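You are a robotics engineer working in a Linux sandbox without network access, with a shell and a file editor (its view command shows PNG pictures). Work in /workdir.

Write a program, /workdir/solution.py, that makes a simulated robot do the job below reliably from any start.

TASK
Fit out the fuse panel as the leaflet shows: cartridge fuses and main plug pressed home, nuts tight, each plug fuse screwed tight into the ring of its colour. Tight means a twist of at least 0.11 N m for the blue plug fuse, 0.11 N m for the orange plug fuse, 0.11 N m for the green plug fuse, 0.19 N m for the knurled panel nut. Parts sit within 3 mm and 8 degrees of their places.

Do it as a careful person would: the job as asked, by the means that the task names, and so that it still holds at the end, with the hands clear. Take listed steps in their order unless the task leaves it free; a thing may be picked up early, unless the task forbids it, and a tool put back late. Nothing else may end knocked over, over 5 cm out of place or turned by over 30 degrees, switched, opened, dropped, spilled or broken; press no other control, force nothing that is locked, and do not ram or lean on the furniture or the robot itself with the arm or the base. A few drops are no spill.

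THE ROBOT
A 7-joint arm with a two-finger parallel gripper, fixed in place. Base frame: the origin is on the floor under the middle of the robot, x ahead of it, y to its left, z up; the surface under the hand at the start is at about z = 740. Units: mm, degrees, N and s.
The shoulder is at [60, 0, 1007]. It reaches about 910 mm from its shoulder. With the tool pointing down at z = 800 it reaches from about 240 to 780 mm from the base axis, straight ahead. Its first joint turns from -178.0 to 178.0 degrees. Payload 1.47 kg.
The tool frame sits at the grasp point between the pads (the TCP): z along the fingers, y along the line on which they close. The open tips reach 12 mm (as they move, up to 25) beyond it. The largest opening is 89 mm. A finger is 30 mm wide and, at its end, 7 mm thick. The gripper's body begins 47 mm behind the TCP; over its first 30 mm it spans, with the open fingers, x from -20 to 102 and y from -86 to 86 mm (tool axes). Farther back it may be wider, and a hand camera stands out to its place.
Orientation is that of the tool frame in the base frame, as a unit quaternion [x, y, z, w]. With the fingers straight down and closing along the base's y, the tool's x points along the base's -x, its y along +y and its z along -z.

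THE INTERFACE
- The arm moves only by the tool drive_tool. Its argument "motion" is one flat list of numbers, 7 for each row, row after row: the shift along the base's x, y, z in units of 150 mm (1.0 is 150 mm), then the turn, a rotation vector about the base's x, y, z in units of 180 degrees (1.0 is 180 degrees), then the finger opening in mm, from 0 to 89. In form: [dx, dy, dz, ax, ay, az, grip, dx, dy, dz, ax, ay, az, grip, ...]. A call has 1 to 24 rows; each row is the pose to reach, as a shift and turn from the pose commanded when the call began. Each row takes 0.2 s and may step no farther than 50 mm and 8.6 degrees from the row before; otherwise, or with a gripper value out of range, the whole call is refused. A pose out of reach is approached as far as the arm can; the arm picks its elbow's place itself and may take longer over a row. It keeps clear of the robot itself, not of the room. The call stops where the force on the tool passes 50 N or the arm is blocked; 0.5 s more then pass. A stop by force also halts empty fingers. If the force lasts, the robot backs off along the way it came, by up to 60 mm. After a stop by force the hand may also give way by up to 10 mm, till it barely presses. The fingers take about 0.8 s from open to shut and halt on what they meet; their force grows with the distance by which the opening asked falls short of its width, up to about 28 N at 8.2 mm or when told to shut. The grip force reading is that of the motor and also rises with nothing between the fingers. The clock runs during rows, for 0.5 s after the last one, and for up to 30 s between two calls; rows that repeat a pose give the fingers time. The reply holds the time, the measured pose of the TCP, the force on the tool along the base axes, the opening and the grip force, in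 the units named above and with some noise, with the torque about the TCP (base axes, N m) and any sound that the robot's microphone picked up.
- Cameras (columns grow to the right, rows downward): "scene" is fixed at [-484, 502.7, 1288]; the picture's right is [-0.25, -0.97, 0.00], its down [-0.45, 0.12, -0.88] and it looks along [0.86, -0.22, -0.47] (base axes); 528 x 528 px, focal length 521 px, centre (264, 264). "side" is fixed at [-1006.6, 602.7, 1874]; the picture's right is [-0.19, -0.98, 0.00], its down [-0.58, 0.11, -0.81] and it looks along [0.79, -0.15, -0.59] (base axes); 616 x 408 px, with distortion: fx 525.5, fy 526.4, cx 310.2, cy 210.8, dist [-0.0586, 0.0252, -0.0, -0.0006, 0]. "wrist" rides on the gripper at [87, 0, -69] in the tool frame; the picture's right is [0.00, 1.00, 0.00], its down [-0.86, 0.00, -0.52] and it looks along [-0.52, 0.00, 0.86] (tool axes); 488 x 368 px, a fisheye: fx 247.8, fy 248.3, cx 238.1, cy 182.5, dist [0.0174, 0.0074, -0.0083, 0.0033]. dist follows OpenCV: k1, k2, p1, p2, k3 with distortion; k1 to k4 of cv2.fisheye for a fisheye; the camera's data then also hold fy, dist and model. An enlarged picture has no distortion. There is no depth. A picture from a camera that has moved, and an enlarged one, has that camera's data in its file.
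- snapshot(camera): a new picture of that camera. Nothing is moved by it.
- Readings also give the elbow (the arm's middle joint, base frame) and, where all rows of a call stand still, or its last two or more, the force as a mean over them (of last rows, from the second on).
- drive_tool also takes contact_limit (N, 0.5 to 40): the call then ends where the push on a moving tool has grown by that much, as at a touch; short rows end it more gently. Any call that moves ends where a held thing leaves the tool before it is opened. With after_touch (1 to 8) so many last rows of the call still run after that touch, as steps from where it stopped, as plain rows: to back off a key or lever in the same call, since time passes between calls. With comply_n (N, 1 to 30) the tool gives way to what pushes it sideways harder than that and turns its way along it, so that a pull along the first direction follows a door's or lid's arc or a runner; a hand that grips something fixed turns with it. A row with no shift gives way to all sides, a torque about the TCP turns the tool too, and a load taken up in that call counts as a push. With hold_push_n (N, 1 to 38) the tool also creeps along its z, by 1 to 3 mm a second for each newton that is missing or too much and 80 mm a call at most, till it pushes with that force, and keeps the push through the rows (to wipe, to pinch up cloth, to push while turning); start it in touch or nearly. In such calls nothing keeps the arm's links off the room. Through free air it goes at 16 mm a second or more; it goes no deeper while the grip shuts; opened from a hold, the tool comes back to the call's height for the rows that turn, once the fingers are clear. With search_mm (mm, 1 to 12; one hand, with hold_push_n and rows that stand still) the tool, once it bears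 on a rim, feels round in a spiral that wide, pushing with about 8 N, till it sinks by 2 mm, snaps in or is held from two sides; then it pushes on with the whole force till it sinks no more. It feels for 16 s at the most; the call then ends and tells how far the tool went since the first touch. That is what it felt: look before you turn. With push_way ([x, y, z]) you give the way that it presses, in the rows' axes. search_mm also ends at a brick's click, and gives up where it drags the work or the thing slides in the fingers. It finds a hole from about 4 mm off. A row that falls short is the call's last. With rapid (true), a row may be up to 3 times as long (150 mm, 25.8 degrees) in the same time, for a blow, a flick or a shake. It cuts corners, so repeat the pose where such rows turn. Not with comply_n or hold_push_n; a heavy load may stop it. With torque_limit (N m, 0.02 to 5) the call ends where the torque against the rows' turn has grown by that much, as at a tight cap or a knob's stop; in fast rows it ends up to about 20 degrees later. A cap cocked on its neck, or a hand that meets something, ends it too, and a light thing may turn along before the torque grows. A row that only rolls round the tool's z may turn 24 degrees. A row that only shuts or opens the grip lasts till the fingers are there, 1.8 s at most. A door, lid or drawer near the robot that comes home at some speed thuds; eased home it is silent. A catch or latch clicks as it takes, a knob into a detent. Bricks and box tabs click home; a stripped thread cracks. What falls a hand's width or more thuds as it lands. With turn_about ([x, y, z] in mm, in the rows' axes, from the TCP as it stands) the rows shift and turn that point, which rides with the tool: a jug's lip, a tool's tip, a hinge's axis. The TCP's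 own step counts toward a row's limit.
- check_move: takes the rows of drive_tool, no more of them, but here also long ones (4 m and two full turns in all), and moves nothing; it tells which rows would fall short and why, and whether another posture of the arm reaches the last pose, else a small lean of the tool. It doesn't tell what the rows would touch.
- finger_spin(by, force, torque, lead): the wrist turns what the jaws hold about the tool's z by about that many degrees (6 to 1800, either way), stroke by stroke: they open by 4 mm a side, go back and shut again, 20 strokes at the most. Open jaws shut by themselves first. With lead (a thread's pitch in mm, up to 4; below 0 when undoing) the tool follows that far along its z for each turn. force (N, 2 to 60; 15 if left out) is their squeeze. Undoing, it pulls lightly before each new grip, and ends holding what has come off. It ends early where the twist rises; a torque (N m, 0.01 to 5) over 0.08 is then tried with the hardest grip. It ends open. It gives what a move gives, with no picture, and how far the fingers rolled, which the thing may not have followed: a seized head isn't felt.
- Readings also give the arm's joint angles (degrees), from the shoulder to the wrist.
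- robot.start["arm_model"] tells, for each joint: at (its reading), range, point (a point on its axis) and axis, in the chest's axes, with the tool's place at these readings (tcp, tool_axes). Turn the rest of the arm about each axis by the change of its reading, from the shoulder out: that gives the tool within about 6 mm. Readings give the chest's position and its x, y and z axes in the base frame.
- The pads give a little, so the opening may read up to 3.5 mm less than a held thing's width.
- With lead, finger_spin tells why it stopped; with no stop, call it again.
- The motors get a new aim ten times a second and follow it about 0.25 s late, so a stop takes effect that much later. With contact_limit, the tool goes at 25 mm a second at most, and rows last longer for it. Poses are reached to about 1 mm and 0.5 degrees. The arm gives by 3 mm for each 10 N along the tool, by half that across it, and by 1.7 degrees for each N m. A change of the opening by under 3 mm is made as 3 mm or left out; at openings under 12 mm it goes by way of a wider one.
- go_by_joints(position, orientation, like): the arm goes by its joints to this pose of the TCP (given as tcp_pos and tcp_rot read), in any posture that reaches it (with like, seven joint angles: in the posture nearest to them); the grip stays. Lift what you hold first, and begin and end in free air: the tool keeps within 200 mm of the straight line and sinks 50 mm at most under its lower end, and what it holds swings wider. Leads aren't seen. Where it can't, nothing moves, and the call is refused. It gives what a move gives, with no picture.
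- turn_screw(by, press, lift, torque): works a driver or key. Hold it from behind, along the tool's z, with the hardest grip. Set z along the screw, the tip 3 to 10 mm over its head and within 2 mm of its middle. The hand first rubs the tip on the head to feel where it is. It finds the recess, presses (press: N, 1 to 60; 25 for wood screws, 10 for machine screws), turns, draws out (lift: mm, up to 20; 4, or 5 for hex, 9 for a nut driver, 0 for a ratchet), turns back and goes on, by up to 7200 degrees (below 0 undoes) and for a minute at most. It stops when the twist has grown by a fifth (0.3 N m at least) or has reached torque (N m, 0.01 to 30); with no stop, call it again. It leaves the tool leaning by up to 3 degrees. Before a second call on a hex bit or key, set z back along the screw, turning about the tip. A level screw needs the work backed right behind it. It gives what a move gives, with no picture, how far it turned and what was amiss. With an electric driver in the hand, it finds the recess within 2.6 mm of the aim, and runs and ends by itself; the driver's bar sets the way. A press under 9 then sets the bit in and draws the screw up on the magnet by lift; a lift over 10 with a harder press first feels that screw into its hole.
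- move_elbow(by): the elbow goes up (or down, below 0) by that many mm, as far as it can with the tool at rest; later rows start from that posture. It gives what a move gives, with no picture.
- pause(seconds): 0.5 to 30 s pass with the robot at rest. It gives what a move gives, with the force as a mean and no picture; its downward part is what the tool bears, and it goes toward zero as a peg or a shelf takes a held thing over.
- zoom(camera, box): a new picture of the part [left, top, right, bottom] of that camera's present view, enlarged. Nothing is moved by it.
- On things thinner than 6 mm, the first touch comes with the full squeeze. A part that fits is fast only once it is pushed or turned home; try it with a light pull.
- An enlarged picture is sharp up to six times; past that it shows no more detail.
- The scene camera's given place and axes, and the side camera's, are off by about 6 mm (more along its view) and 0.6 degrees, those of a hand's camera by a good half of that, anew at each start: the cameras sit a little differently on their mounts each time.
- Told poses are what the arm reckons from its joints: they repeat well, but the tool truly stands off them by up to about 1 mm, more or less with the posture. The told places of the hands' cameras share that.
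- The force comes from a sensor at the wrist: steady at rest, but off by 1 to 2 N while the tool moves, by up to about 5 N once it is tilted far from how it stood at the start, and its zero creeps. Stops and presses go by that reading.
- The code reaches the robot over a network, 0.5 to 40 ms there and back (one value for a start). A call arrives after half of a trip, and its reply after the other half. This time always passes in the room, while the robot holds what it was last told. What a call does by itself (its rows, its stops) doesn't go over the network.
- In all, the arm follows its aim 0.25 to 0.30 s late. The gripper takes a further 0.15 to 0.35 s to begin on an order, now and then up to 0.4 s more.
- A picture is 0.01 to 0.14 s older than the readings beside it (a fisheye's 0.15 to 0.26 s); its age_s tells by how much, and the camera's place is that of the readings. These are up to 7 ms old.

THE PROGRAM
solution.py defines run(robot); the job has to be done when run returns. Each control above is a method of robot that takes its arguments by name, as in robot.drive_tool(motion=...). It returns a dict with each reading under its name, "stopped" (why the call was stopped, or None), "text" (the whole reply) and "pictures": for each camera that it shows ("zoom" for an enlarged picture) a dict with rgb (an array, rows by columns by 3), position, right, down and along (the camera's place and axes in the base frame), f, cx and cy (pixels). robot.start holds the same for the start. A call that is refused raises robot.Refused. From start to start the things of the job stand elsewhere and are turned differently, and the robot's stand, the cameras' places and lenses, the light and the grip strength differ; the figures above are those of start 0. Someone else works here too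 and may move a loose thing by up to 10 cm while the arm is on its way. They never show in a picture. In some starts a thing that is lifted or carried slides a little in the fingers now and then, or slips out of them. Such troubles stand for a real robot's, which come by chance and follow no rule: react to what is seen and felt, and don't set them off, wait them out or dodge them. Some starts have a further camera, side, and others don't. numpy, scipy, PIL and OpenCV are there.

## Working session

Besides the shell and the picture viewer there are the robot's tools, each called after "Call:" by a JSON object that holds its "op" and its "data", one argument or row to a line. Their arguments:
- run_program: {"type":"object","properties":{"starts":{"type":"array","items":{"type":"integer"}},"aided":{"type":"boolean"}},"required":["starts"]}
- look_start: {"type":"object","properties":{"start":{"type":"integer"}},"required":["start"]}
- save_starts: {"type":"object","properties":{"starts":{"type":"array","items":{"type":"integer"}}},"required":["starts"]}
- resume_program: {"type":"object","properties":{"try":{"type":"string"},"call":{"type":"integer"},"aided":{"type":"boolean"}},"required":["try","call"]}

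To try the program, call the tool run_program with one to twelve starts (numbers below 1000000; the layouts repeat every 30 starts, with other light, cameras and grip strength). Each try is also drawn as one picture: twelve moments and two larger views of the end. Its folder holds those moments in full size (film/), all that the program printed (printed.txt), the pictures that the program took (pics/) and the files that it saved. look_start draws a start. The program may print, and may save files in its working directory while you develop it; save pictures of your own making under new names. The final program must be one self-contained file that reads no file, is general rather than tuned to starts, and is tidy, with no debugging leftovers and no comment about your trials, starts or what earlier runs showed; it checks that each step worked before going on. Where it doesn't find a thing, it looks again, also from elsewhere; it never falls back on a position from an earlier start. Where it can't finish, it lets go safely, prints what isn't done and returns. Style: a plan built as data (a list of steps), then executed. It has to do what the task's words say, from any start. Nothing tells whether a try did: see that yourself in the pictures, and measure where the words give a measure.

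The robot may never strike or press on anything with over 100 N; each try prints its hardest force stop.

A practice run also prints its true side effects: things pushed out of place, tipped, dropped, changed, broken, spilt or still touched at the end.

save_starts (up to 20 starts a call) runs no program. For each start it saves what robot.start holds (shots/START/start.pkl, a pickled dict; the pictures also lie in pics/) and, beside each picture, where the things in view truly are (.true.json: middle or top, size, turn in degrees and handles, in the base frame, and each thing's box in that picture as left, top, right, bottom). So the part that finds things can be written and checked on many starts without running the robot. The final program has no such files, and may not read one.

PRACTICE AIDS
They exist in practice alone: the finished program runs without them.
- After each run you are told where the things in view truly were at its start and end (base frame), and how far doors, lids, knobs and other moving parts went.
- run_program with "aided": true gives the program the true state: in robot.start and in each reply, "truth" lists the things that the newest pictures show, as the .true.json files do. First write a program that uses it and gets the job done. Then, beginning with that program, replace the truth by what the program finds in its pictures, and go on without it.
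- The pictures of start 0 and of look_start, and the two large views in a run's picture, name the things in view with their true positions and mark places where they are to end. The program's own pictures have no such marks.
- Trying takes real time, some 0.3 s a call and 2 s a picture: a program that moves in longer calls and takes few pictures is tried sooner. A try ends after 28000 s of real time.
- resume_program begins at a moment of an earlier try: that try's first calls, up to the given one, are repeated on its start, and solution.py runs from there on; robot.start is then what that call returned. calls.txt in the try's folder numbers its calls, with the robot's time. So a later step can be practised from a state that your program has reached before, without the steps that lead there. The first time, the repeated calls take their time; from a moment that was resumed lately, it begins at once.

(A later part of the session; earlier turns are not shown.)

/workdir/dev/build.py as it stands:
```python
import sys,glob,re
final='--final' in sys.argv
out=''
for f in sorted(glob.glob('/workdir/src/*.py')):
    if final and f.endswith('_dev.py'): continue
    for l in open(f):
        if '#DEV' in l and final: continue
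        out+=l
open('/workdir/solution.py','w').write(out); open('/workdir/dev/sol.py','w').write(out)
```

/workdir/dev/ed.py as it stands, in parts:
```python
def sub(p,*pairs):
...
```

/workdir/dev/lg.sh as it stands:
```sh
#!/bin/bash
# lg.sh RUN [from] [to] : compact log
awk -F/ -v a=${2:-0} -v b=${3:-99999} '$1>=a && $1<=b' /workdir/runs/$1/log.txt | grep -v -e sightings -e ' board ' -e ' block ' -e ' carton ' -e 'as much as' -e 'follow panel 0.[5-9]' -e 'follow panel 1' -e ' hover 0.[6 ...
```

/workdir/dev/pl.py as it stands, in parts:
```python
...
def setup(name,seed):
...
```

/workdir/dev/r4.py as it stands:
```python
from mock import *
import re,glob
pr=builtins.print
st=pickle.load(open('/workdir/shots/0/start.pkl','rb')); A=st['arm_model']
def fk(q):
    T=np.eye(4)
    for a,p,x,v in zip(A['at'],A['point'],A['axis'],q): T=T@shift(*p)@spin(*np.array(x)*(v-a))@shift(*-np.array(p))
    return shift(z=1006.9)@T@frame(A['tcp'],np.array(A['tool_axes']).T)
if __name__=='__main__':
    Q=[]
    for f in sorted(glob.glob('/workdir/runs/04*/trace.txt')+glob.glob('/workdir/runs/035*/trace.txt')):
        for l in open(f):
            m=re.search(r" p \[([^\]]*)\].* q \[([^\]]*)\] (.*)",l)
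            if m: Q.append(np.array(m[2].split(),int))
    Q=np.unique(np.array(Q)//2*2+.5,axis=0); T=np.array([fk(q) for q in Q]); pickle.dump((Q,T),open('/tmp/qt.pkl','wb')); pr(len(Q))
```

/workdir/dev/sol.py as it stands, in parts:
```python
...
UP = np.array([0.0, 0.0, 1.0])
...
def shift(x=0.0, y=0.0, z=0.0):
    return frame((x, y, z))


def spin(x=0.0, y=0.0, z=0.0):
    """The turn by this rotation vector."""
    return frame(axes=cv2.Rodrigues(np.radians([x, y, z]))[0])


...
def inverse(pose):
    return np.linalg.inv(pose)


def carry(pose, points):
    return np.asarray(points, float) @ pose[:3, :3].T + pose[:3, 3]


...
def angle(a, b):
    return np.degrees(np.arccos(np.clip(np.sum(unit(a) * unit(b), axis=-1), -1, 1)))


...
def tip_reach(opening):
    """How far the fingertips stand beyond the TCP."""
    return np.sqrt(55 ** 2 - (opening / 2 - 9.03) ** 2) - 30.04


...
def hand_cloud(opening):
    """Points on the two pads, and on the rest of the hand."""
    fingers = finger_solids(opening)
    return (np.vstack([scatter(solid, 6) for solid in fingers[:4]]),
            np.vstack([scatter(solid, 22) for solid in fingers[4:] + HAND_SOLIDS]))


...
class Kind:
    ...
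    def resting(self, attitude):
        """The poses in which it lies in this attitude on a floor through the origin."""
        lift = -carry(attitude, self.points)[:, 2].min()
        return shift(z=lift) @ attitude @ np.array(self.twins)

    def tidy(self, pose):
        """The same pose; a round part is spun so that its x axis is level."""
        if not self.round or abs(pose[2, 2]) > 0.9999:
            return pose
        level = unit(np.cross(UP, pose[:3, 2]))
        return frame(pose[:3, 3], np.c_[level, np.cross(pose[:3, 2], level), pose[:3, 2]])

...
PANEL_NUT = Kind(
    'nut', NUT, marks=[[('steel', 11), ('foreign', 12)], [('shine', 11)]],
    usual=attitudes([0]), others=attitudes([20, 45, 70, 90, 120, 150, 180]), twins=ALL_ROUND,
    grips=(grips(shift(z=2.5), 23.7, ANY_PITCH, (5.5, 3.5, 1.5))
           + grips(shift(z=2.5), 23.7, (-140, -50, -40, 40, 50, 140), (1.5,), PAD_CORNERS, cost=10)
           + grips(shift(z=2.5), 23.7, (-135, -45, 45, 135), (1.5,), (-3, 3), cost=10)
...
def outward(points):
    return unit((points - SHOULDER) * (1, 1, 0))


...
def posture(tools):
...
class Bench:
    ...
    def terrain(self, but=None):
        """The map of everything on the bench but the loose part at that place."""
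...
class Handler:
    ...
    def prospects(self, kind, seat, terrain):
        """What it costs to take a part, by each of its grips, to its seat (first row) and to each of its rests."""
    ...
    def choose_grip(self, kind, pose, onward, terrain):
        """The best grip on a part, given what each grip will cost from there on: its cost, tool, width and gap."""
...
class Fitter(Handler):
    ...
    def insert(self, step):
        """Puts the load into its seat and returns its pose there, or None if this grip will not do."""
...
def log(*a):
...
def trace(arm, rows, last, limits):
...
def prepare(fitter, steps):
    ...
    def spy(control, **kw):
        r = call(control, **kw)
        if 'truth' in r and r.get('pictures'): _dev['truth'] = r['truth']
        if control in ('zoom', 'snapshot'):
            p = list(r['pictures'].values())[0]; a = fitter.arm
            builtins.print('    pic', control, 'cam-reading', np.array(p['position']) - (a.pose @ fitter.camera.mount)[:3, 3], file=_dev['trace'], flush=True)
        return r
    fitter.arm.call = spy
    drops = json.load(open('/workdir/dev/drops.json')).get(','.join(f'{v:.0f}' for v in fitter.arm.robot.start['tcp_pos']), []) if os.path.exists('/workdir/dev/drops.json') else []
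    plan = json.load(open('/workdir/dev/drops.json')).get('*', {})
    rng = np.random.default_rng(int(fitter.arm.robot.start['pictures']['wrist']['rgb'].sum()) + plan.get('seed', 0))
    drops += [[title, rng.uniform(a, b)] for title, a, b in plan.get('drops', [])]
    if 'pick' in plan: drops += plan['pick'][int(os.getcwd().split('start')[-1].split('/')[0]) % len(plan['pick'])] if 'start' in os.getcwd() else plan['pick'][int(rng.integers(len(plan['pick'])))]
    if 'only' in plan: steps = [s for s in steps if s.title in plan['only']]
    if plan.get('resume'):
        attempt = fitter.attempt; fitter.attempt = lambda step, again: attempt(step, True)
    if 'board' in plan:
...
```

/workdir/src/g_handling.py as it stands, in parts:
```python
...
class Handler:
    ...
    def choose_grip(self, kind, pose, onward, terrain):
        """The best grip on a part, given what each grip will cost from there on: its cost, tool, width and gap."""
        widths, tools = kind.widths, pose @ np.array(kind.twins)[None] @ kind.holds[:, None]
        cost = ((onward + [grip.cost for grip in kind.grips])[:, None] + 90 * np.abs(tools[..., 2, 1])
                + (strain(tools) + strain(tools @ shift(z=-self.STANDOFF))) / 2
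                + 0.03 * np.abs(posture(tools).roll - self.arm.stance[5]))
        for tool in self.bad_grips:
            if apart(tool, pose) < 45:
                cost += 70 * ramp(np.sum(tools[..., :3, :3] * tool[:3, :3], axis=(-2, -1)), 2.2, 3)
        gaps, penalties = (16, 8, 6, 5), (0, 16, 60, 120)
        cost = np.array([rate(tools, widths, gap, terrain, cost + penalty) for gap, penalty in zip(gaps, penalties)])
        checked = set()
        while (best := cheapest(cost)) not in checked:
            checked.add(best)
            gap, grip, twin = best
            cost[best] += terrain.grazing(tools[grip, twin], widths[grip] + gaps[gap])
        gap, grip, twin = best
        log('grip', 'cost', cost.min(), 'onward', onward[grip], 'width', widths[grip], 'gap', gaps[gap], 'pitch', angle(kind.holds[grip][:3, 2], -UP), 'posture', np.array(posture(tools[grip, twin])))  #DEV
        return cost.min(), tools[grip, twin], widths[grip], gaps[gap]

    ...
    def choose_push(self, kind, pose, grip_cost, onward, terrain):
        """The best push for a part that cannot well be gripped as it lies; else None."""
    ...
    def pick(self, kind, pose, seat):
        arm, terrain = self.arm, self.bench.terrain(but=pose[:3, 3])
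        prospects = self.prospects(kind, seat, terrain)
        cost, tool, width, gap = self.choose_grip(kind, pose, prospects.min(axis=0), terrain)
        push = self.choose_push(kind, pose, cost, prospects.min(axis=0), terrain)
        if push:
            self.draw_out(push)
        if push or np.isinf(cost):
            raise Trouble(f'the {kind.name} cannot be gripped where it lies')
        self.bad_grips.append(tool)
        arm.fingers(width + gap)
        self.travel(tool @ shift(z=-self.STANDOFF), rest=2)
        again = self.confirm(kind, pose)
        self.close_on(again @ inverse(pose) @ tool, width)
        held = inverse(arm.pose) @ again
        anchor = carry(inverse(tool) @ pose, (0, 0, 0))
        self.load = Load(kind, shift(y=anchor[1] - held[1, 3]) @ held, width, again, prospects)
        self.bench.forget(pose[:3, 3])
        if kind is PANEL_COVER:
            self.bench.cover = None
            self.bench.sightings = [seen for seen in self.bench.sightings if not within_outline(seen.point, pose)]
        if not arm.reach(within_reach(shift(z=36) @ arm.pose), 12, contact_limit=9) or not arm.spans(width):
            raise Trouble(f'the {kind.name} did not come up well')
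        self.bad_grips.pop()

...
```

```bash
cd /workdir; for s in 84 85 86 87; do echo == $s; bash dev/lg.sh 048_start$s 100 999 200 | grep -E "TEST|FORCED|draw out|touched|drawn|examine nut|>>|grip cost|set down|!" | head -42; done
```

```text
== 84
117 TEST DROP at [179. -32.6 46.2] tilt 0.2
121 >> nut 2: test drop
154 examine nut 0.62 at [179.7 -33.6 8.6] tilt 2.2
158 examine nut 0.66 at [179.7 -33. 7.9] tilt 3.5
158 grip cost inf onward inf width 23.70 gap 16 pitch 170.00 posture [704.28 -147.9 101.29 170. 9.8]
158 FORCED PUSH, true cost inf
158 grip cost inf onward inf width 23.70 gap 16 pitch 170.00 posture [712.46 -147.24 101.05 170. 9.81]
158 grip cost inf onward inf width 23.70 gap 16 pitch 170.00 posture [720.75 -146.6 100.83 170. 9.81]
158 grip cost 726.72 onward 160.00 width 23.70 gap 5 pitch 20.00 posture [545.08 51.87 79.44 20. 19.6]
158 grip cost 148.67 onward -13.35 width 23.70 gap 6 pitch 0.00 posture [536.53 47.16 63.54 0. 0.]
158 grip cost 48.82 onward -13.18 width 23.70 gap 16 pitch 0.00 posture [545.23 48.38 79.34 0. 0.]
158 grip cost 48.82 onward -13.18 width 23.70 gap 16 pitch 0.00 posture [557.03 50.11 79.54 0. 0.]
158 grip cost 48.83 onward -13.18 width 23.70 gap 16 pitch 0.00 posture [568.83 51.97 79.73 0. 0.]
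158 grip cost 47.93 onward -13.18 width 23.70 gap 16 pitch 0.00 posture [580.64 53.97 49.92 0. 0.]
158 grip cost inf onward inf width 23.70 gap 16 pitch 170.00 posture [696.2 -148.57 101.53 170. 9.79]
158 grip cost inf onward inf width 23.70 gap 16 pitch 170.00 posture [688.24 -149.25 101.79 170. 9.78]
158 grip cost inf onward inf width 23.70 gap 16 pitch 170.00 posture [680.39 -149.95 102.06 170. 9.77]
158 grip cost inf onward inf width 23.70 gap 16 pitch 170.00 posture [672.67 -150.67 102.34 170. 9.76]
158 grip cost 286.55 onward -10.35 width 23.70 gap 5 pitch 10.00 posture [438.63 38.26 77.39 10. 9.75]
158 grip cost 14.42 onward -13.01 width 23.70 gap 16 pitch 0.00 posture [414.56 33.79 77.29 0. 0.]
158 grip cost 30.41 onward -13.01 width 23.70 gap 8 pitch 0.00 posture [402.86 32.77 76.97 0. 0.]
158 grip cost 58.95 onward -13.01 width 23.70 gap 16 pitch 0.00 posture [389.48 31.64 61.56 0. 0.]
158 draw out 0 False [-0. -84. 0.] [-0.26 -0.26 -0.93] [-0.04 0.96 -0.26] [-29.07 8.03 34.03]
173 touched [1.13 1.26 2.86]
180 drawn [0.05 -0.6 -1.05] [0.5 0.8 1.6]
181 >> nut 2: the nut cannot be gripped where it lies
214 examine nut 0.60 at [178.4 -109.9 4.2] tilt 2.8
219 examine nut 0.64 at [180.7 -110.5 7.6] tilt 3.6
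219 grip cost 44.47 onward -13.00 width 23.70 gap 16 pitch 0.00 posture [409.55 33.31 77. 0. 0.]
219 FORCED PUSH, true cost 44.47
219 grip cost inf onward inf width 23.70 gap 16 pitch 170.00 posture [661.95 -151.64 103.26 170. 9.72]
219 grip cost 64.48 onward -13.00 width 23.70 gap 8 pitch 0.00 posture [421.29 34.63 77.31 0. 0.]
219 grip cost 273.49 onward -13.00 width 23.70 gap 5 pitch 0.00 posture [433. 35.71 77.61 0. 0.]
219 grip cost 273.50 onward -13.00 width 23.70 gap 5 pitch 0.00 posture [444.72 36.83 77.89 0. 0.]
219 grip cost 273.51 onward -13.00 width 23.70 gap 5 pitch 0.00 posture [456.46 37.99 78.16 0. 0.]
219 grip cost 273.52 onward -13.00 width 23.70 gap 5 pitch 0.00 posture [468.21 39.21 78.42 0. 0.]
219 grip cost 273.52 onward -13.00 width 23.70 gap 5 pitch 0.00 posture [479.96 40.46 78.67 0. 0.]
219 grip cost 273.53 onward -13.00 width 23.70 gap 5 pitch 0.00 posture [491.73 41.78 78.91 0. 0.]
219 grip cost 273.54 onward -13.00 width 23.70 gap 5 pitch 0.00 posture [503.51 43.15 79.14 0. 0.]
219 grip cost 64.49 onward -13.00 width 23.70 gap 8 pitch 0.00 posture [420.22 34.53 77.65 0. 0.]
219 grip cost 262.82 onward -13.17 width 23.70 gap 5 pitch 0.00 posture [432.37 35.65 77.5 0. 0.]
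219 grip cost inf onward inf width 23.70 gap 16 pitch 170.00 posture [675.81 -150.59 101.35 170. 9.8]
== 85
102 examine nut 0.92 at [-217.9 -226.2 7.7] tilt 1.9
107 examine nut 0.93 at [-217.9 -226.1 7.4] tilt 1.0
107 grip cost -13.08 onward -13.21 width 23.70 gap 16 pitch 0.00 posture [347.95 28.45 32.84 0. 0.]
129 TEST DROP at [166. -19.1 50.5] tilt 0.3
132 >> nut 2: test drop
180 examine nut 0.80 at [-290.7 130.4 8.1] tilt 3.4
185 examine nut 0.83 at [-291. 130.4 7.9] tilt 3.5
185 grip cost 46.75 onward -10.02 width 23.70 gap 16 pitch 10.00 posture [647.53 63.38 8.33 10. 1.42]
185 FORCED PUSH, true cost 46.75
185 grip cost 42.21 onward -10.02 width 23.70 gap 16 pitch 10.00 posture [642.8 59.54 7.48 10. 1.28]
185 grip cost 42.03 onward -10.08 width 23.70 gap 16 pitch 10.00 posture [647.71 64.55 21.85 10. 3.66]
185 grip cost 40.54 onward -10.02 width 23.70 gap 16 pitch 10.00 posture [637.1 57.34 21.18 10. 3.55]
185 grip cost 51.66 onward -9.96 width 23.70 gap 16 pitch 10.00 posture [639.25 59.6 -144.37 10. 5.75]
185 grip cost 87.76 onward -9.96 width 23.70 gap 8 pitch 10.00 posture [644.26 64.27 -130.06 10. 7.59]
185 grip cost 515.05 onward 160.00 width 23.70 gap 5 pitch 20.00 posture [635.68 56.15 -114.6 20. 17.91]
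185 grip cost inf onward inf width 23.70 gap 16 pitch 170.00 posture [861.94 -143.08 72.85 170. 9.54]
185 grip cost 44.94 onward -10.02 width 23.70 gap 16 pitch 10.00 posture [645.82 61.64 7.42 10. 1.27]
185 grip cost 50.28 onward -10.02 width 23.70 gap 16 pitch 10.00 posture [647.74 64.3 21.92 10. 3.67]
185 grip cost 194.08 onward 160.00 width 23.70 gap 16 pitch 20.00 posture [613.66 38.58 21.85 20. 6.93]
185 grip cost 203.03 onward 160.00 width 23.70 gap 16 pitch 20.00 posture [623.18 43.64 36.58 20. 11.28]
185 grip cost 253.63 onward 160.00 width 23.70 gap 16 pitch 20.00 posture [633.79 50.67 -128.76 20. 15.07]
185 grip cost inf onward inf width 23.70 gap 16 pitch 170.00 posture [880.06 -142.3 72.25 170. 9.51]
185 grip cost inf onward inf width 23.70 gap 16 pitch 170.00 posture [879. -142.18 73.13 170. 9.55]
185 grip cost 190.57 onward 160.00 width 23.70 gap 16 pitch 20.00 posture [614.32 37.55 7.75 20. 2.49]
185 grip cost 197.78 onward 160.00 width 23.70 gap 16 pitch 20.00 posture [621.65 40.84 22.8 20. 7.22]
185 grip cost 208.78 onward 165.00 width 23.70 gap 16 pitch 30.00 posture [590.74 20.99 23.65 30. 10.21]
185 grip cost 217.16 onward 165.00 width 23.70 gap 16 pitch 30.00 posture [607.82 28.3 39.05 30. 16.71]
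185 grip cost 240.82 onward 165.00 width 23.70 gap 16 pitch 30.00 posture [632.04 40.56 -126.6 30. 22.31]
185 grip cost 558.84 onward 175.00 width 23.70 gap 5 pitch 50.00 posture [608.31 10.32 60.47 50. 35.08]
185 grip cost inf onward inf width 23.70 gap 16 pitch 170.00 posture [896.73 -141.38 72.98 170. 9.55]
185 grip cost 191.57 onward 160.00 width 23.70 gap 16 pitch 20.00 posture [617.35 38.34 7.81 20. 2.51]
185 grip cost 201.21 onward 160.00 width 23.70 gap 16 pitch 20.00 posture [627.74 42.7 22.93 20. 7.26]
185 grip cost 219.34 onward 160.00 width 23.70 gap 16 pitch 20.00 posture [643.58 52.06 37.72 20. 11.6]
185 grip cost 222.68 onward 165.00 width 23.70 gap 16 pitch 30.00 posture [620.01 31.52 39.34 30. 16.82]
185 grip cost 233.14 onward 170.00 width 23.70 gap 16 pitch 40.00 posture [606.16 15.73 41.89 40. 21.35]
185 grip cost 259.91 onward 170.00 width 23.70 gap 16 pitch 40.00 posture [637.58 32.02 56.2 40. 28.95]
185 grip cost 192.62 onward 160.00 width 23.70 gap 16 pitch 20.00 posture [620.08 39.09 7.94 20. 2.55]
185 grip cost 204.94 onward 160.00 width 23.70 gap 16 pitch 20.00 posture [633.24 44.64 23.18 20. 7.33]
185 grip cost 212.67 onward 165.00 width 23.70 gap 16 pitch 30.00 posture [608.06 24.88 24.27 30. 10.48]
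185 grip cost 230.11 onward 165.00 width 23.70 gap 16 pitch 30.00 posture [631.14 35.16 39.83 30. 17.03]
185 grip cost 277.25 onward 175.00 width 23.70 gap 16 pitch 50.00 posture [637.59 20.77 62.03 50. 36.2]
185 grip cost 282.53 onward 175.00 width 23.70 gap 16 pitch 50.00 posture [643.5 23.49 61.47 50. 35.8]
== 86
100 examine nut 0.79 at [-295.7 115.9 8.3] tilt 1.9
100 grip cost 213.62 onward 165.00 width 23.70 gap 16 pitch 30.00 posture [632.43 30.05 -5.13 30. 2.22]
113 >> nut 2: there is no clear way
125 set down at [-129.7 -129.8 9.] tilt 0.3
159 examine nut 0.83 at [-128.2 -129.9 6.8] tilt 2.6
163 examine nut 0.82 at [-128. -130.1 7.1] tilt 1.2
163 grip cost -13.25 onward -13.38 width 23.70 gap 16 pitch 0.00 posture [462.73 38.41 20.93 0. 0.]
163 FORCED PUSH, true cost -13.25
163 grip cost -13.21 onward -13.38 width 23.70 gap 16 pitch 0.00 posture [458.57 37.99 19.73 0. 0.]
163 grip cost -13.17 onward -13.38 width 23.70 gap 16 pitch 0.00 posture [454.63 37.59 18.51 0. 0.]
163 grip cost -13.18 onward -13.38 width 23.70 gap 16 pitch 0.00 posture [450.95 37.22 32.27 0. 0.]
163 grip cost -13.22 onward -13.38 width 23.70 gap 16 pitch 0.00 posture [447.51 36.87 31.02 0. 0.]
163 grip cost -13.26 onward -13.38 width 23.70 gap 16 pitch 0.00 posture [444.33 36.56 29.75 0. 0.]
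163 grip cost -13.30 onward -13.38 width 23.70 gap 16 pitch 0.00 posture [441.4 36.28 28.46 0. 0.]
163 grip cost -13.34 onward -13.38 width 23.70 gap 16 pitch 0.00 posture [438.74 36.02 27.17 0. 0.]
163 grip cost -13.38 onward -13.38 width 23.70 gap 16 pitch 0.00 posture [436.35 35.79 25.85 0. 0.]
163 grip cost -13.21 onward -13.38 width 23.70 gap 16 pitch 0.00 posture [461.63 38.3 19.66 0. 0.]
163 grip cost -13.17 onward -13.38 width 23.70 gap 16 pitch 0.00 posture [460.78 38.21 18.38 0. 0.]
163 grip cost -13.19 onward -13.38 width 23.70 gap 16 pitch 0.00 posture [460.21 38.15 32.1 0. 0.]
163 grip cost -13.23 onward -13.38 width 23.70 gap 16 pitch 0.00 posture [459.9 38.12 30.82 0. 0.]
163 grip cost -13.26 onward -13.38 width 23.70 gap 16 pitch 0.00 posture [459.87 38.12 29.54 0. 0.]
163 grip cost -13.30 onward -13.38 width 23.70 gap 16 pitch 0.00 posture [460.1 38.14 28.26 0. 0.]
163 grip cost -13.34 onward -13.38 width 23.70 gap 16 pitch 0.00 posture [460.6 38.19 26.97 0. 0.]
163 grip cost -13.38 onward -13.38 width 23.70 gap 16 pitch 0.00 posture [461.36 38.27 25.7 0. 0.]
163 grip cost -13.21 onward -13.38 width 23.70 gap 16 pitch 0.00 posture [464.75 38.62 19.68 0. 0.]
163 grip cost -13.17 onward -13.38 width 23.70 gap 16 pitch 0.00 posture [467.03 38.86 18.43 0. 0.]
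163 grip cost -13.19 onward -13.38 width 23.70 gap 16 pitch 0.00 posture [469.57 39.13 32.2 0. 0.]
163 grip cost -13.22 onward -13.38 width 23.70 gap 16 pitch 0.00 posture [472.35 39.43 30.97 0. 0.]
163 grip cost -13.06 onward -13.38 width 23.70 gap 16 pitch 0.00 posture [475.38 39.75 14.76 0. 0.]
163 grip cost -13.03 onward -13.38 width 23.70 gap 16 pitch 0.00 posture [478.65 40.11 13.57 0. 0.]
163 grip cost -2.34 onward -13.23 width 23.70 gap 16 pitch 0.00 posture [475.33 39.75 12.54 0. 0.]
163 grip cost 46.70 onward -13.23 width 23.70 gap 16 pitch 0.00 posture [479.09 40.4 11.36 0. 0.]
163 grip cost -13.21 onward -13.38 width 23.70 gap 16 pitch 0.00 posture [467.74 38.94 19.78 0. 0.]
163 grip cost -13.18 onward -13.38 width 23.70 gap 16 pitch 0.00 posture [472.96 39.49 18.65 0. 0.]
163 grip cost -13.17 onward -13.38 width 23.70 gap 16 pitch 0.00 posture [478.39 40.08 32.53 0. 0.]
163 grip cost -13.11 onward -13.38 width 23.70 gap 16 pitch 0.00 posture [484.02 40.7 16.44 0. 0.]
163 grip cost -2.43 onward -13.23 width 23.70 gap 16 pitch 0.00 posture [483.11 40.6 15.57 0. 0.]
163 grip cost inf onward inf width 23.70 gap 16 pitch 170.00 posture [729.5 -151.03 75.56 170. 9.67]
163 grip cost -13.22 onward -13.38 width 23.70 gap 16 pitch 0.00 posture [470.37 39.22 19.96 0. 0.]
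163 grip cost -13.19 onward -13.38 width 23.70 gap 16 pitch 0.00 posture [478.17 40.06 19.01 0. 0.]
163 grip cost -13.16 onward -13.38 width 23.70 gap 16 pitch 0.00 posture [486.11 40.93 18.08 0. 0.]
163 grip cost -2.49 onward -13.23 width 23.70 gap 16 pitch 0.00 posture [487.52 41.09 17.4 0. 0.]
== 87
102 grip cost 62.27 onward 0.00 width 42.50 gap 16 pitch 0.00 posture [403.07 32.34 77. 0.24 0.02]
140 examine nut 0.92 at [-252.7 -224.2 8.2] tilt 1.6
144 examine nut 0.87 at [-252.8 -224.3 7.7] tilt 1.0
144 grip cost -13.11 onward -13.30 width 23.70 gap 16 pitch 0.00 posture [364.3 29.63 -98.1 0. 0.]
165 TEST DROP at [176.1 -49.6 60.4] tilt 0.1
169 >> nut 2: test drop
206 examine nut 0.81 at [175.7 -49.3 8.1] tilt 3.4
209 examine nut 0.72 at [175.8 -49.2 8.1] tilt 3.5
209 grip cost 260.83 onward -13.34 width 23.70 gap 5 pitch 0.00 posture [564.55 51.3 65.64 0. 0.]
209 FORCED PUSH, true cost 260.83
209 grip cost 260.84 onward -13.34 width 23.70 gap 5 pitch 0.00 posture [575.5 53.1 66.08 0. 0.]
209 grip cost 260.86 onward -13.34 width 23.70 gap 5 pitch 0.00 posture [586.49 55.05 66.5 0. 0.]
209 grip cost 261.65 onward -13.34 width 23.70 gap 5 pitch 0.00 posture [597.51 57.18 66.9 0. 0.]
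209 grip cost 264.56 onward -13.34 width 23.70 gap 5 pitch 0.00 posture [608.56 59.57 67.3 0. 0.]
209 grip cost 269.66 onward -13.34 width 23.70 gap 5 pitch 0.00 posture [619.64 62.32 67.68 0. 0.]
209 grip cost 92.18 onward -13.84 width 23.70 gap 8 pitch 0.00 posture [633.4 66.62 67.52 0. 0.]
209 grip cost 86.18 onward -13.84 width 23.70 gap 16 pitch 0.00 posture [644.51 72. 67.89 0. 0.]
209 grip cost 114.87 onward -10.29 width 23.70 gap 16 pitch 10.00 posture [639.81 65.12 -111.18 10. 9.3]
209 grip cost 258.01 onward -13.34 width 23.70 gap 5 pitch 0.00 posture [553.64 49.63 65.19 0. 0.]
209 grip cost 257.99 onward -13.34 width 23.70 gap 5 pitch 0.00 posture [542.77 48.06 64.72 0. 0.]
209 grip cost 257.98 onward -13.34 width 23.70 gap 5 pitch 0.00 posture [531.94 46.57 64.24 0. 0.]
209 grip cost 107.30 onward -12.33 width 23.70 gap 6 pitch 0.00 posture [518.1 44.77 64.35 0. 0.]
209 grip cost 14.48 onward -12.33 width 23.70 gap 16 pitch 0.00 posture [507.31 43.44 63.84 0. 0.]
209 grip cost -0.54 onward -12.33 width 23.70 gap 16 pitch 0.00 posture [496.56 42.16 63.31 0. 0.]
209 grip cost -12.53 onward -13.34 width 23.70 gap 16 pitch 0.00 posture [489.11 41.31 47.13 0. 0.]
209 grip cost -13.22 onward -13.34 width 23.70 gap 16 pitch 0.00 posture [478.53 40.13 16.55 0. 0.]
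209 draw out 0 False [-0. -96. 0.] [0. -0. -1.] [0. 1. 0.] [-31.2 -0.29 21.91]
223 touched [0.34 0.04 3.36]
231 drawn [-0.47 -0.18 -0.24] [0. 0.2 -0.3]
232 >> nut 2: the nut cannot be gripped where it lies
270 examine nut 0.93 at [176. -140.1 8.] tilt 2.1
274 examine nut 0.80 at [176.2 -140.3 7.5] tilt 3.4
274 grip cost -12.89 onward -13.35 width 23.70 gap 16 pitch 0.00 posture [482.93 40.55 31.73 0. 0.]
274 FORCED PUSH, true cost -12.89
274 grip cost -0.92 onward -12.34 width 23.70 gap 16 pitch 0.00 posture [490.14 41.36 47.21 0. 0.]
274 grip cost -0.91 onward -12.34 width 23.70 gap 16 pitch 0.00 posture [489.86 41.32 47.52 0. 0.]
274 grip cost 269.55 onward -12.34 width 23.70 gap 5 pitch 0.00 posture [503.09 42.86 62.88 0. 0.]
274 grip cost -0.91 onward -12.34 width 23.70 gap 16 pitch 0.00 posture [488.8 41.2 47.82 0. 0.]
274 grip cost -0.44 onward -12.34 width 23.70 gap 16 pitch 0.00 posture [501.01 42.62 63.47 0. 0.]
274 grip cost 34.37 onward -12.34 width 23.70 gap 8 pitch 0.00 posture [511.77 43.91 63.99 0. 0.]
274 grip cost 258.07 onward -13.35 width 23.70 gap 5 pitch 0.00 posture [525.62 45.67 63.89 0. 0.]
274 grip cost 258.09 onward -13.35 width 23.70 gap 5 pitch 0.00 posture [536.42 47.11 64.39 0. 0.]
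```

```bash
cd /workdir; cat > /tmp/e6.py <<'EOF'
import sys; sys.path.insert(0,'/workdir/dev')
from ed import sub
s=open('/workdir/src/g_handling.py').read()
l=[x for x in s.split('\n') if x.startswith("        log('grip', 'cost'")][0]
sub('g', l+'\n', '', '        push = self.choose_push(', "        log('grip', 'cost', cost, 'width', width, 'gap', gap, 'pitch', angle((inverse(pose) @ tool)[:3, 2], -UP), 'posture', np.array(posture(tool)).round())  #DEV\n        push = self.choose_push(")
EOF
python3 /tmp/e6.py; for s in 84 85 86 87; do echo == $s; bash dev/lg.sh 048_start$s 110 999 150 | grep -E "TEST|FORCED|draw out|touched|drawn|examine nut|>>|set down|!" | head -42; done
```

```text
== 84
117 TEST DROP at [179. -32.6 46.2] tilt 0.2
121 >> nut 2: test drop
154 examine nut 0.62 at [179.7 -33.6 8.6] tilt 2.2
158 examine nut 0.66 at [179.7 -33. 7.9] tilt 3.5
158 FORCED PUSH, true cost inf
158 draw out 0 False [-0. -84. 0.] [-0.26 -0.26 -0.93] [-0.04 0.96 -0.26] [-29.07 8.03 34.03]
173 touched [1.13 1.26 2.86]
180 drawn [0.05 -0.6 -1.05] [0.5 0.8 1.6]
181 >> nut 2: the nut cannot be gripped where it lies
214 examine nut 0.60 at [178.4 -109.9 4.2] tilt 2.8
219 examine nut 0.64 at [180.7 -110.5 7.6] tilt 3.6
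219 FORCED PUSH, true cost 44.47
219 draw out 0 True [-92.73 -24.85 0.] [-0.19 -0.32 -0.93] [-0.28 0.92 -0.26] [16.78 8.78 30.46]
251 touched [0.31 -0.26 0.77]
260 drawn [0.97 0.43 2.01] [-0.1 0. 0.]
261 >> nut 2: the nut cannot be gripped where it lies
294 examine nut 0.58 at [173.6 -109.3 7.8] tilt 64.3
299 examine nut 0.70 at [180.5 -111.1 7.] tilt 3.2
451 ! ['STOP
== 85
129 TEST DROP at [166. -19.1 50.5] tilt 0.3
132 >> nut 2: test drop
180 examine nut 0.80 at [-290.7 130.4 8.1] tilt 3.4
185 examine nut 0.83 at [-291. 130.4 7.9] tilt 3.5
185 FORCED PUSH, true cost 46.75
185 draw out 0 False [50.91 -50.91 0.] [0. 0.37 -0.93] [-0.71 0.66 0.26] [-33.73 -5.66 16.77]
205 touched [-0.56 -0.44 2.35]
211 drawn [-0.3 -0.14 0.68] [0. -0.1 0.]
212 >> nut 2: the nut cannot be gripped where it lies
246 examine nut 0.93 at [-245.3 82.8 8.4] tilt 1.0
250 examine nut 0.83 at [-245. 83.1 7.7] tilt 0.4
250 FORCED PUSH, true cost 9.36
250 draw out 0 True [48. -0. 0.] [-0. 0. -1.] [-0. -1. 0.] [0. -0.29 30.95]
273 touched [-0.23 -0.03 -0.15]
278 drawn [-0.62 1.16 -0.35] [-1.1 1.2 3.5]
279 >> nut 2: the nut cannot be gripped where it lies
317 examine nut 0.94 at [-201.8 83.3 8.2] tilt 1.1
321 examine nut 0.86 at [-201.5 83.7 7.4] tilt 0.7
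456 ! ['STOP
== 86
113 >> nut 2: there is no clear way
125 set down at [-129.7 -129.8 9.] tilt 0.3
159 examine nut 0.83 at [-128.2 -129.9 6.8] tilt 2.6
163 examine nut 0.82 at [-128. -130.1 7.1] tilt 1.2
163 FORCED PUSH, true cost -13.25
163 draw out 0 False [72.75 -42. 0.] [-0. -0. -1.] [0.87 -0.5 0.] [31.17 -0.29 21.91]
204 touched [-0.32 -0.19 3.55]
205 >> nut 2: the nut cannot be gripped where it lies
239 examine nut 0.91 at [-128.7 -129.6 7.6] tilt 2.0
243 examine nut 0.88 at [-128.9 -129.6 7.9] tilt 1.7
243 FORCED PUSH, true cost -13.35
243 draw out 0 True [20.78 12. 0.] [0. -0. -1.] [0.87 0.5 0.] [-0. -0.29 30.95]
282 touched [0.16 0.34 -0.02]
285 drawn [-0.86 -0.83 -0.02] [-1.4 1.2 3.7]
286 >> nut 2: the nut cannot be gripped where it lies
320 examine nut 0.93 at [-113.2 -119.9 7.9] tilt 2.0
323 examine nut 0.85 at [-113.3 -119.9 7.9] tilt 1.6
464 ! ['STOP
== 87
140 examine nut 0.92 at [-252.7 -224.2 8.2] tilt 1.6
144 examine nut 0.87 at [-252.8 -224.3 7.7] tilt 1.0
165 TEST DROP at [176.1 -49.6 60.4] tilt 0.1
169 >> nut 2: test drop
206 examine nut 0.81 at [175.7 -49.3 8.1] tilt 3.4
209 examine nut 0.72 at [175.8 -49.2 8.1] tilt 3.5
209 FORCED PUSH, true cost 260.83
209 draw out 0 False [-0. -96. 0.] [0. -0. -1.] [0. 1. 0.] [-31.2 -0.29 21.91]
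223 touched [0.34 0.04 3.36]
231 drawn [-0.47 -0.18 -0.24] [0. 0.2 -0.3]
232 >> nut 2: the nut cannot be gripped where it lies
270 examine nut 0.93 at [176. -140.1 8.] tilt 2.1
274 examine nut 0.80 at [176.2 -140.3 7.5] tilt 3.4
274 FORCED PUSH, true cost -12.89
274 draw out 0 True [-92.73 -24.85 0.] [0. 0. -1.] [-0.26 0.97 0.] [0. -0.29 30.95]
312 touched [-0.02 -0.22 -0.49]
322 drawn [-0.45 -0.42 0.91] [0.3 0.3 -0.1]
323 >> nut 2: the nut cannot be gripped where it lies
358 examine nut 0.92 at [172.5 -141.1 8.2] tilt 1.6
362 examine nut 0.87 at [172.5 -140.9 8.2] tilt 3.4
377 ! ['STOP
377 >> nut 2: the arm did not get there (STOP
412 examine nut 0.84 at [138.8 -87.9 12.1] tilt 90.3
417 examine nut 0.68 at [138.8 -87.9 11.9] tilt 90.7
440 set down at [49.9 -129.6 11.4] tilt 89.8
448 examine nut 0.66 at [49.8 -130.2 11.9] tilt 91.1
452 examine nut 0.53 at [49.8 -129.9 11.7] tilt 91.3
472 set down at [50.2 -129.5 12.] tilt 89.9
479 examine nut 0.53 at [46.7 -133.7 7.] tilt 103.2
483 examine nut 0.64 at [49.6 -133.6 11.8] tilt 91.4
506 set down at [50.8 -129.7 12.2] tilt 90.2
512 examine nut 0.56 at [47.7 -127.9 7.2] tilt 102.8
517 examine nut 0.64 at [50.6 -127.8 11.9] tilt 91.3
539 set down at [51.1 -130.8 12.1] tilt 90.0
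542 >> nut 2: no grip takes the nut to its seat
575 examine nut 0.61 at [50.8 -130.3 12.8] tilt 91.5
581 examine nut 0.62 at [51.1 -130.7 12.1] tilt 90.0
607 set down at [30.6 -169.7 9.7] tilt 0.3
615 examine nut 0.91 at [31.5 -170.2 8.3] tilt 1.5
618 examine nut 0.85 at [31.2 -170.1 8.2] tilt 0.6
745 ! ['STOP
```

```bash
cd /workdir; bash dev/lg.sh 048_start87 405 620 190 | grep -E "grip cost|rest|in hand|examine|set down|>>"
```

```text
412 examine nut 0.84 at [138.8 -87.9 12.1] tilt 90.3
417 examine nut 0.68 at [138.8 -87.9 11.9] tilt 90.7
417 grip cost 426.75 onward 300.00 width 14.60 gap 16 pitch 90.00 posture [505.82 42.83 -61.81 0.67 0.32]
433 rest [90. 0. 0.] 59.96
436 in hand nut 0.65 0.66 [0.54 -0.19 0.49 0.21 0. 0.17] held [12.8 -0.16 20.48] at [50.1 -129.5 40.] tilt 89.6
436 rest [90. 0. 0.] 55.32
440 set down at [49.9 -129.6 11.4] tilt 89.8
448 examine nut 0.66 at [49.8 -130.2 11.9] tilt 91.1
452 examine nut 0.53 at [49.8 -129.9 11.7] tilt 91.3
452 grip cost 336.24 onward 300.00 width 23.70 gap 16 pitch 90.00 posture [443.3 36.33 75.33 1.28 1.24]
467 rest [90. 0. 0.] 55.38
468 in hand nut 0.73 0.73 [-0.06 -0.41 0.29 0. -2.75 0.39] held [2.01 -0.4 19.77] at [50.3 -129.5 39.9] tilt 87.5
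468 rest [90. 0. 0.] 56.00
472 set down at [50.2 -129.5 12.] tilt 89.9
479 examine nut 0.53 at [46.7 -133.7 7.] tilt 103.2
483 examine nut 0.64 at [49.6 -133.6 11.8] tilt 91.4
483 grip cost 338.00 onward 300.00 width 23.70 gap 16 pitch 90.00 posture [439.45 35.89 74.22 1.39 1.34]
500 rest [90. 0. 0.] 55.41
501 in hand nut 0.70 0.70 [-0.04 -0.35 0.3 0.02 -2.65 0.59] held [2.31 -0.33 19.8] at [49.6 -129.8 40.] tilt 87.4
501 rest [90. 0. 0.] 55.98
506 set down at [50.8 -129.7 12.2] tilt 90.2
512 examine nut 0.56 at [47.7 -127.9 7.2] tilt 102.8
517 examine nut 0.64 at [50.6 -127.8 11.9] tilt 91.3
517 grip cost 337.95 onward 300.00 width 23.70 gap 16 pitch 90.00 posture [445.34 36.48 73.63 1.29 1.24]
533 rest [90. 0. 0.] 55.42
535 in hand nut 0.72 0.74 [0.05 -0.32 -0.03 0. -2.65 0.24] held [2.46 -0.31 19.99] at [49.5 -130.2 39.8] tilt 87.3
535 rest [90. 0. 0.] 55.94
539 set down at [51.1 -130.8 12.1] tilt 90.0
542 >> nut 2: no grip takes the nut to its seat
575 examine nut 0.61 at [50.8 -130.3 12.8] tilt 91.5
581 examine nut 0.62 at [51.1 -130.7 12.1] tilt 90.0
581 grip cost 235.41 onward 175.67 width 23.70 gap 16 pitch 50.00 posture [430.89 14.5 -101.22 39.99 38.47]
599 rest [0. 0. 0.] 18.11
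603 in hand nut 0.88 0.87 [0.79 0.34 0.42 -0.15 0.07 -0.18] held [-1.44 0.37 25.9] at [29.8 -170.1 36.2] tilt 0.6
603 rest [0. 0. 0.] 17.41
607 set down at [30.6 -169.7 9.7] tilt 0.3
615 examine nut 0.91 at [31.5 -170.2 8.3] tilt 1.5
618 examine nut 0.85 at [31.2 -170.1 8.2] tilt 0.6
618 grip cost -13.22 onward -13.34 width 23.70 gap 16 pitch 0.00 posture [401.78 32.73 -44.46 0. 0.]
```

```bash
cd /workdir; python3 dev/build.py; cd dev; cat > /tmp/t4.py <<'EOF'
import sys; sys.path.insert(0,'/workdir/dev')
from pl import *
pr=builtins.print
f,R,step,txt=setup('nut',23); kind=PANEL_NUT; b=f.bench; b.panel=P=shift(569,385,740.5)@spin(z=-45); b.tall=[]; b.things={}; b.sightings=[]
T=b.terrain(); on=f.prospects(kind,P@step.seat,T).min(axis=0)
for tilt in (86,88,89,90,91,92,94):
    out=[]
    for h in range(0,360,30):
        pose=kind.tidy(P@shift(50,-130)@spin(z=h)@kind.resting(spin(x=tilt))[0])
        c,tool,w,g=f.choose_grip(kind,pose,on,T); out.append(f'{c:.0f}/{angle((inverse(pose)@tool)[:3,2],-UP):.0f}')
    pr(tilt,*out)
pose=kind.tidy(P@shift(50,-130)@kind.resting(spin(x=90))[0])
for g,o in zip(kind.grips,on):
    if o<250:
        tools=pose@np.array(kind.twins)@g.tool; tools=tools[np.abs(tools[:,2,1])<.01]; lean=angle(tools[:,:3,2],-UP); t=tools[np.argmin(lean)]
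        if lean.min()<52:
            pads=carry(t,hand_cloud(round(g.width))[0])[:,2].min()-740.5
            if pads>-1: pr(round(o),round(g.cost),'lean',lean.min().round(),'pad clear',pads.round(1),'part in tool',carry(inverse(g.tool),(0,0,2.5)).round(1), 'tip',tip_reach(g.width).round(1))
EOF
python3 /tmp/t4.py
```

```text
86 336/90 338/90 227/50 226/50 338/90 336/90 336/90 338/90 339/90 227/50 338/90 336/90
88 336/90 337/90 230/50 229/50 337/90 336/90 336/90 337/90 338/90 230/50 337/90 336/90
89 336/90 337/90 231/50 230/50 337/90 336/90 336/90 337/90 338/90 231/50 337/90 336/90
90 335/90 336/90 233/50 232/50 336/90 335/90 335/90 336/90 337/90 233/50 336/90 335/90
91 336/90 337/90 235/50 234/50 337/90 336/90 336/90 337/90 338/90 235/50 337/90 336/90
92 336/90 337/90 338/90 338/90 337/90 336/90 336/90 337/90 338/90 338/90 337/90 336/90
94 336/90 338/90 339/90 339/90 338/90 336/90 336/90 338/90 339/90 339/90 338/90 336/90
181 27 lean 40.0 pad clear -0.1 part in tool [-0.   0.  21.4] tip 24.9
176 31 lean 40.0 pad clear 1.4 part in tool [-0.  -0.  23.4] tip 24.9
170 28 lean 50.0 pad clear -0.2 part in tool [-0.  -0.  23.4] tip 24.9
170 28 lean 50.0 pad clear -0.2 part in tool [ 0.  -0.  23.4] tip 24.9
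179 36 lean 45.0 pad clear 2.7 part in tool [ 3.  -0.  23.4] tip 24.9
```

```bash
cd /workdir/dev; cat > /tmp/t5.py <<'EOF'
import sys; sys.path.insert(0,'/workdir/dev')
from r4 import *
rows=[]
for f in sorted(glob.glob('/workdir/runs/0[1234]*/trace.txt')):
    last=None
    for l in open(f):
        m=re.search(r"^ *([0-9.]+) .* p \[([^\]]*)\].* q \[([^\]]*)\] (.*)",l)
        if not m: continue
        q=np.array(m[3].split(),int)
        if last is not None and np.abs(q-last).max()<25: continue
        last=q; T=fk(q); p=posture(T)
        if p.sideways>12 and p.bend<28:
            sg=np.sign(T[:3,2]@np.cross(UP,outward(T[:3,3])))
            rows.append((round(float(p.bend)),round(float(p.sideways)),round(float(sg*p.roll)),int(sg*q[6]),int(sg*q[4]),int(q[5]),int(sg*q[2]),f[14:25],m[1],'SHORT' if 'out of reach, app' in m[4] and 'elbow' not in l else ''))
pr('bend side roll q7 q5 q6 q3')
for r in sorted(rows): pr(*r)
EOF
python3 /tmp/t5.py | awk 'NR==1 || 1' | head -120
```

```text
bend side roll q7 q5 q6 q3
-38 18 -54 -1 -52 -45 -10 031_start37 380.6 
-34 19 -36 3 -48 -32 18 041_start23 892.5 
-32 18 -34 -149 122 13 41 043_start81 1042.3 
-23 21 140 50 103 25 -6 031_start36 1044.6 
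-23 30 -54 -44 -34 -2 61 031_start39 350.7 
-22 21 140 53 105 33 -34 031_start36 1043.0 
-21 14 -31 -90 51 -19 -101 042_start55 960.9 
-21 18 16 88 -76 -31 -2 044_start87 1137.6 
-21 18 112 176 -75 -22 17 043_start87 1134.5 SHORT
-21 19 144 146 -17 -13 48 042_start57 1130.4 
-21 29 -52 -133 85 17 40 031_start39 361.8 
-18 30 -55 -133 88 35 2 025_start37 1464.5 
-17 23 90 175 -90 -41 -14 043_start85 919.0 SHORT
-16 25 -46 -40 -22 -3 56 025_start35 1048.8 
-15 14 -32 -119 92 1 -97 042_start55 967.4 
-15 22 86 175 -96 -34 -1 041_start25 883.2 SHORT
-15 25 -46 -118 80 15 32 025_start35 1061.3 
-15 31 -59 -134 79 37 -8 043_start82 959.8 
-14 20 -40 -117 81 10 49 027_start67 920.5 
-14 29 -53 -90 26 3 64 031_start39 1167.4 
-14 32 -59 -131 80 33 17 028_start78 1065.4 
-13 12 -30 -113 93 12 -12 041_start25 873.4 
-13 22 86 176 -92 -43 -27 041_start25 885.7 SHORT
-13 27 -50 -123 82 24 17 031_start39 1178.5 
-13 27 128 54 81 26 22 042_start56 650.3 
-13 27 128 54 82 26 21 043_start86 473.3 
-12 15 -32 -89 58 -4 -72 042_start55 957.1 
-12 17 114 36 86 12 20 031_start39 411.9 
-12 22 139 67 77 13 35 013_start7/ 870.8 
-12 28 -53 -120 72 19 34 042_start50 1000.6 
-12 30 -56 -102 39 7 59 043_start80 1030.4 
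-12 30 -54 -105 45 9 58 042_start50 990.0 
-12 45 -92 -152 56 35 53 037_start21 217.7 
-11 21 118 84 26 -2 58 028_start78 1080.3 SHORT
-11 38 117 51 78 44 6 042_start55 975.6 
-10 13 -31 -109 89 15 -47 043_start85 907.5 
-10 24 133 60 85 28 -4 033_start37 147.8 
-9 18 -34 -39 -8 -2 39 043_start88 392.5 
-9 22 135 67 77 18 23 031_start39 367.6 
-9 25 132 63 82 27 2 041_start25 1188.4 
-9 27 -52 -116 69 19 30 043_start80 1041.0 
-8 32 -58 -124 75 32 14 027_start69 947.4 
-7 21 118 52 73 16 28 028_start78 1084.6 
-7 27 98 31 79 29 3 041_start25 1186.2 
-7 31 -58 -123 74 32 13 034_start99 1066.7 
-6 19 142 76 79 21 -2 031_start37 244.9 
-6 19 142 78 74 16 12 033_start37 128.3 
-6 29 103 38 78 33 0 027_start69 962.0 
-6 29 104 39 77 33 2 013_start9/ 941.6 
-6 32 -58 -121 71 31 17 013_start9/ 927.4 
-5 19 143 80 74 18 7 025_start37 471.1 
-5 21 -41 -41 -15 4 44 042_start58 396.2 
-5 30 122 110 -3 10 58 042_start50 1005.4 
-5 31 -40 -97 62 25 46 018_start34 256.7 
-4 13 -31 -88 63 8 -45 043_start85 905.5 
-4 23 134 92 40 8 52 037_start24 473.4 
-4 30 101 37 76 35 0 034_start99 1081.1 
-4 30 123 59 75 35 1 042_start50 1007.9 
-4 31 122 58 73 34 7 031_start39 1185.0 
-4 31 123 61 70 31 12 043_start80 1047.5 
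-4 31 124 112 -4 11 58 043_start80 1045.2 
-3 13 -32 -92 68 12 -14 041_start25 869.6 
-3 36 112 51 62 35 28 025_start37 1481.0 
-3 38 107 43 60 40 42 013_start6/ 1059.7 
-2 18 56 -1 63 15 24 043_start86 469.9 
-2 22 137 108 23 7 38 018_start31 145.4 
-2 23 136 87 52 14 27 018_start31 158.7 
-2 37 109 47 62 38 32 027_start66 1023.7 
-1 18 55 0 61 15 25 042_start56 647.0 
-1 37 -65 -123 66 39 14 041_start25 1171.3 
3 23 134 82 67 28 -1 034_start97 487.1 
4 23 135 84 65 28 0 034_start97 444.1 
4 23 136 86 62 26 4 034_start97 576.9 
4 39 105 42 65 49 -5 041_start21 1122.0 
5 23 135 84 66 29 -2 034_start97 398.8 
6 23 135 94 48 21 18 027_start67 518.7 
7 17 119 78 48 19 19 041_start25 966.6 
8 19 -45 -87 46 20 23 018_start39 424.8 
8 34 92 36 64 45 -9 043_start82 973.9 
8 37 106 50 57 44 17 042_start54 469.5 
8 38 106 49 60 47 4 041_start24 701.5 
9 38 106 49 60 48 1 043_start84 510.8 
10 29 -49 -96 48 32 36 043_start85 977.8 
10 40 99 45 48 44 37 027_start66 982.4 
11 40 -74 -119 47 41 28 042_start57 1117.0 
11 40 99 54 35 38 59 035_start96 998.4 
11 41 99 44 50 47 30 035_start96 999.9 
15 33 112 61 58 47 -12 043_start82 985.2 
15 39 99 42 57 54 -15 042_start51 465.9 
15 41 97 38 57 56 -9 041_start21 1080.9 
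17 34 114 77 43 38 25 013_start7/ 798.1 
17 34 114 98 8 30 54 027_start67 935.5 
17 39 99 46 51 51 10 041_start21 283.6 
18 13 42 8 43 27 -10 028_start31 807.7 
18 34 114 67 62 51 -11 025_start37 1237.2 
18 39 100 45 54 54 -5 043_start81 472.0 
19 12 139 111 32 25 -2 034_start10 696.5 
19 29 -40 -79 43 38 19 029_start32 371.1 
19 30 -39 -84 52 43 -2 029_start32 422.2 
19 30 -39 -74 35 35 32 029_start32 263.9 
19 35 113 75 43 41 22 027_start67 947.5 
20 12 138 108 35 27 -19 027_start75 616.3 
20 16 -39 -85 76 50 -49 011_start11 1921.5 
20 30 -39 -83 51 43 -1 029_start32 531.0 
20 44 -84 -132 46 53 25 041_start21 1068.0 
21 29 -40 -60 14 31 52 029_start32 318.1 
21 30 -42 -84 48 43 5 029_start32 689.7 
22 14 136 107 34 29 -11 043_start80 734.0 
22 14 137 109 32 29 -4 027_start72 930.0 
22 30 -41 -80 42 40 16 029_start32 639.3 
23 28 -72 -103 28 35 31 048_start86 121.2 
23 29 -72 -79 -7 32 56 048_start86 119.5 
23 40 98 49 53 56 -2 048_start87 590.3 
24 15 133 113 21 28 24 042_start55 856.4 
24 31 -45 -87 49 47 -2 030_start32 520.8 
24 31 -45 -87 49 47 -2 030_start32 669.3 
24 31 -44 -87 50 48 -4 030_start32 568.2 
25 15 129 108 22 30 21 043_start85 795.9 
25 30 -45 -86 48 47 -3 030_start32 418.7 
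```

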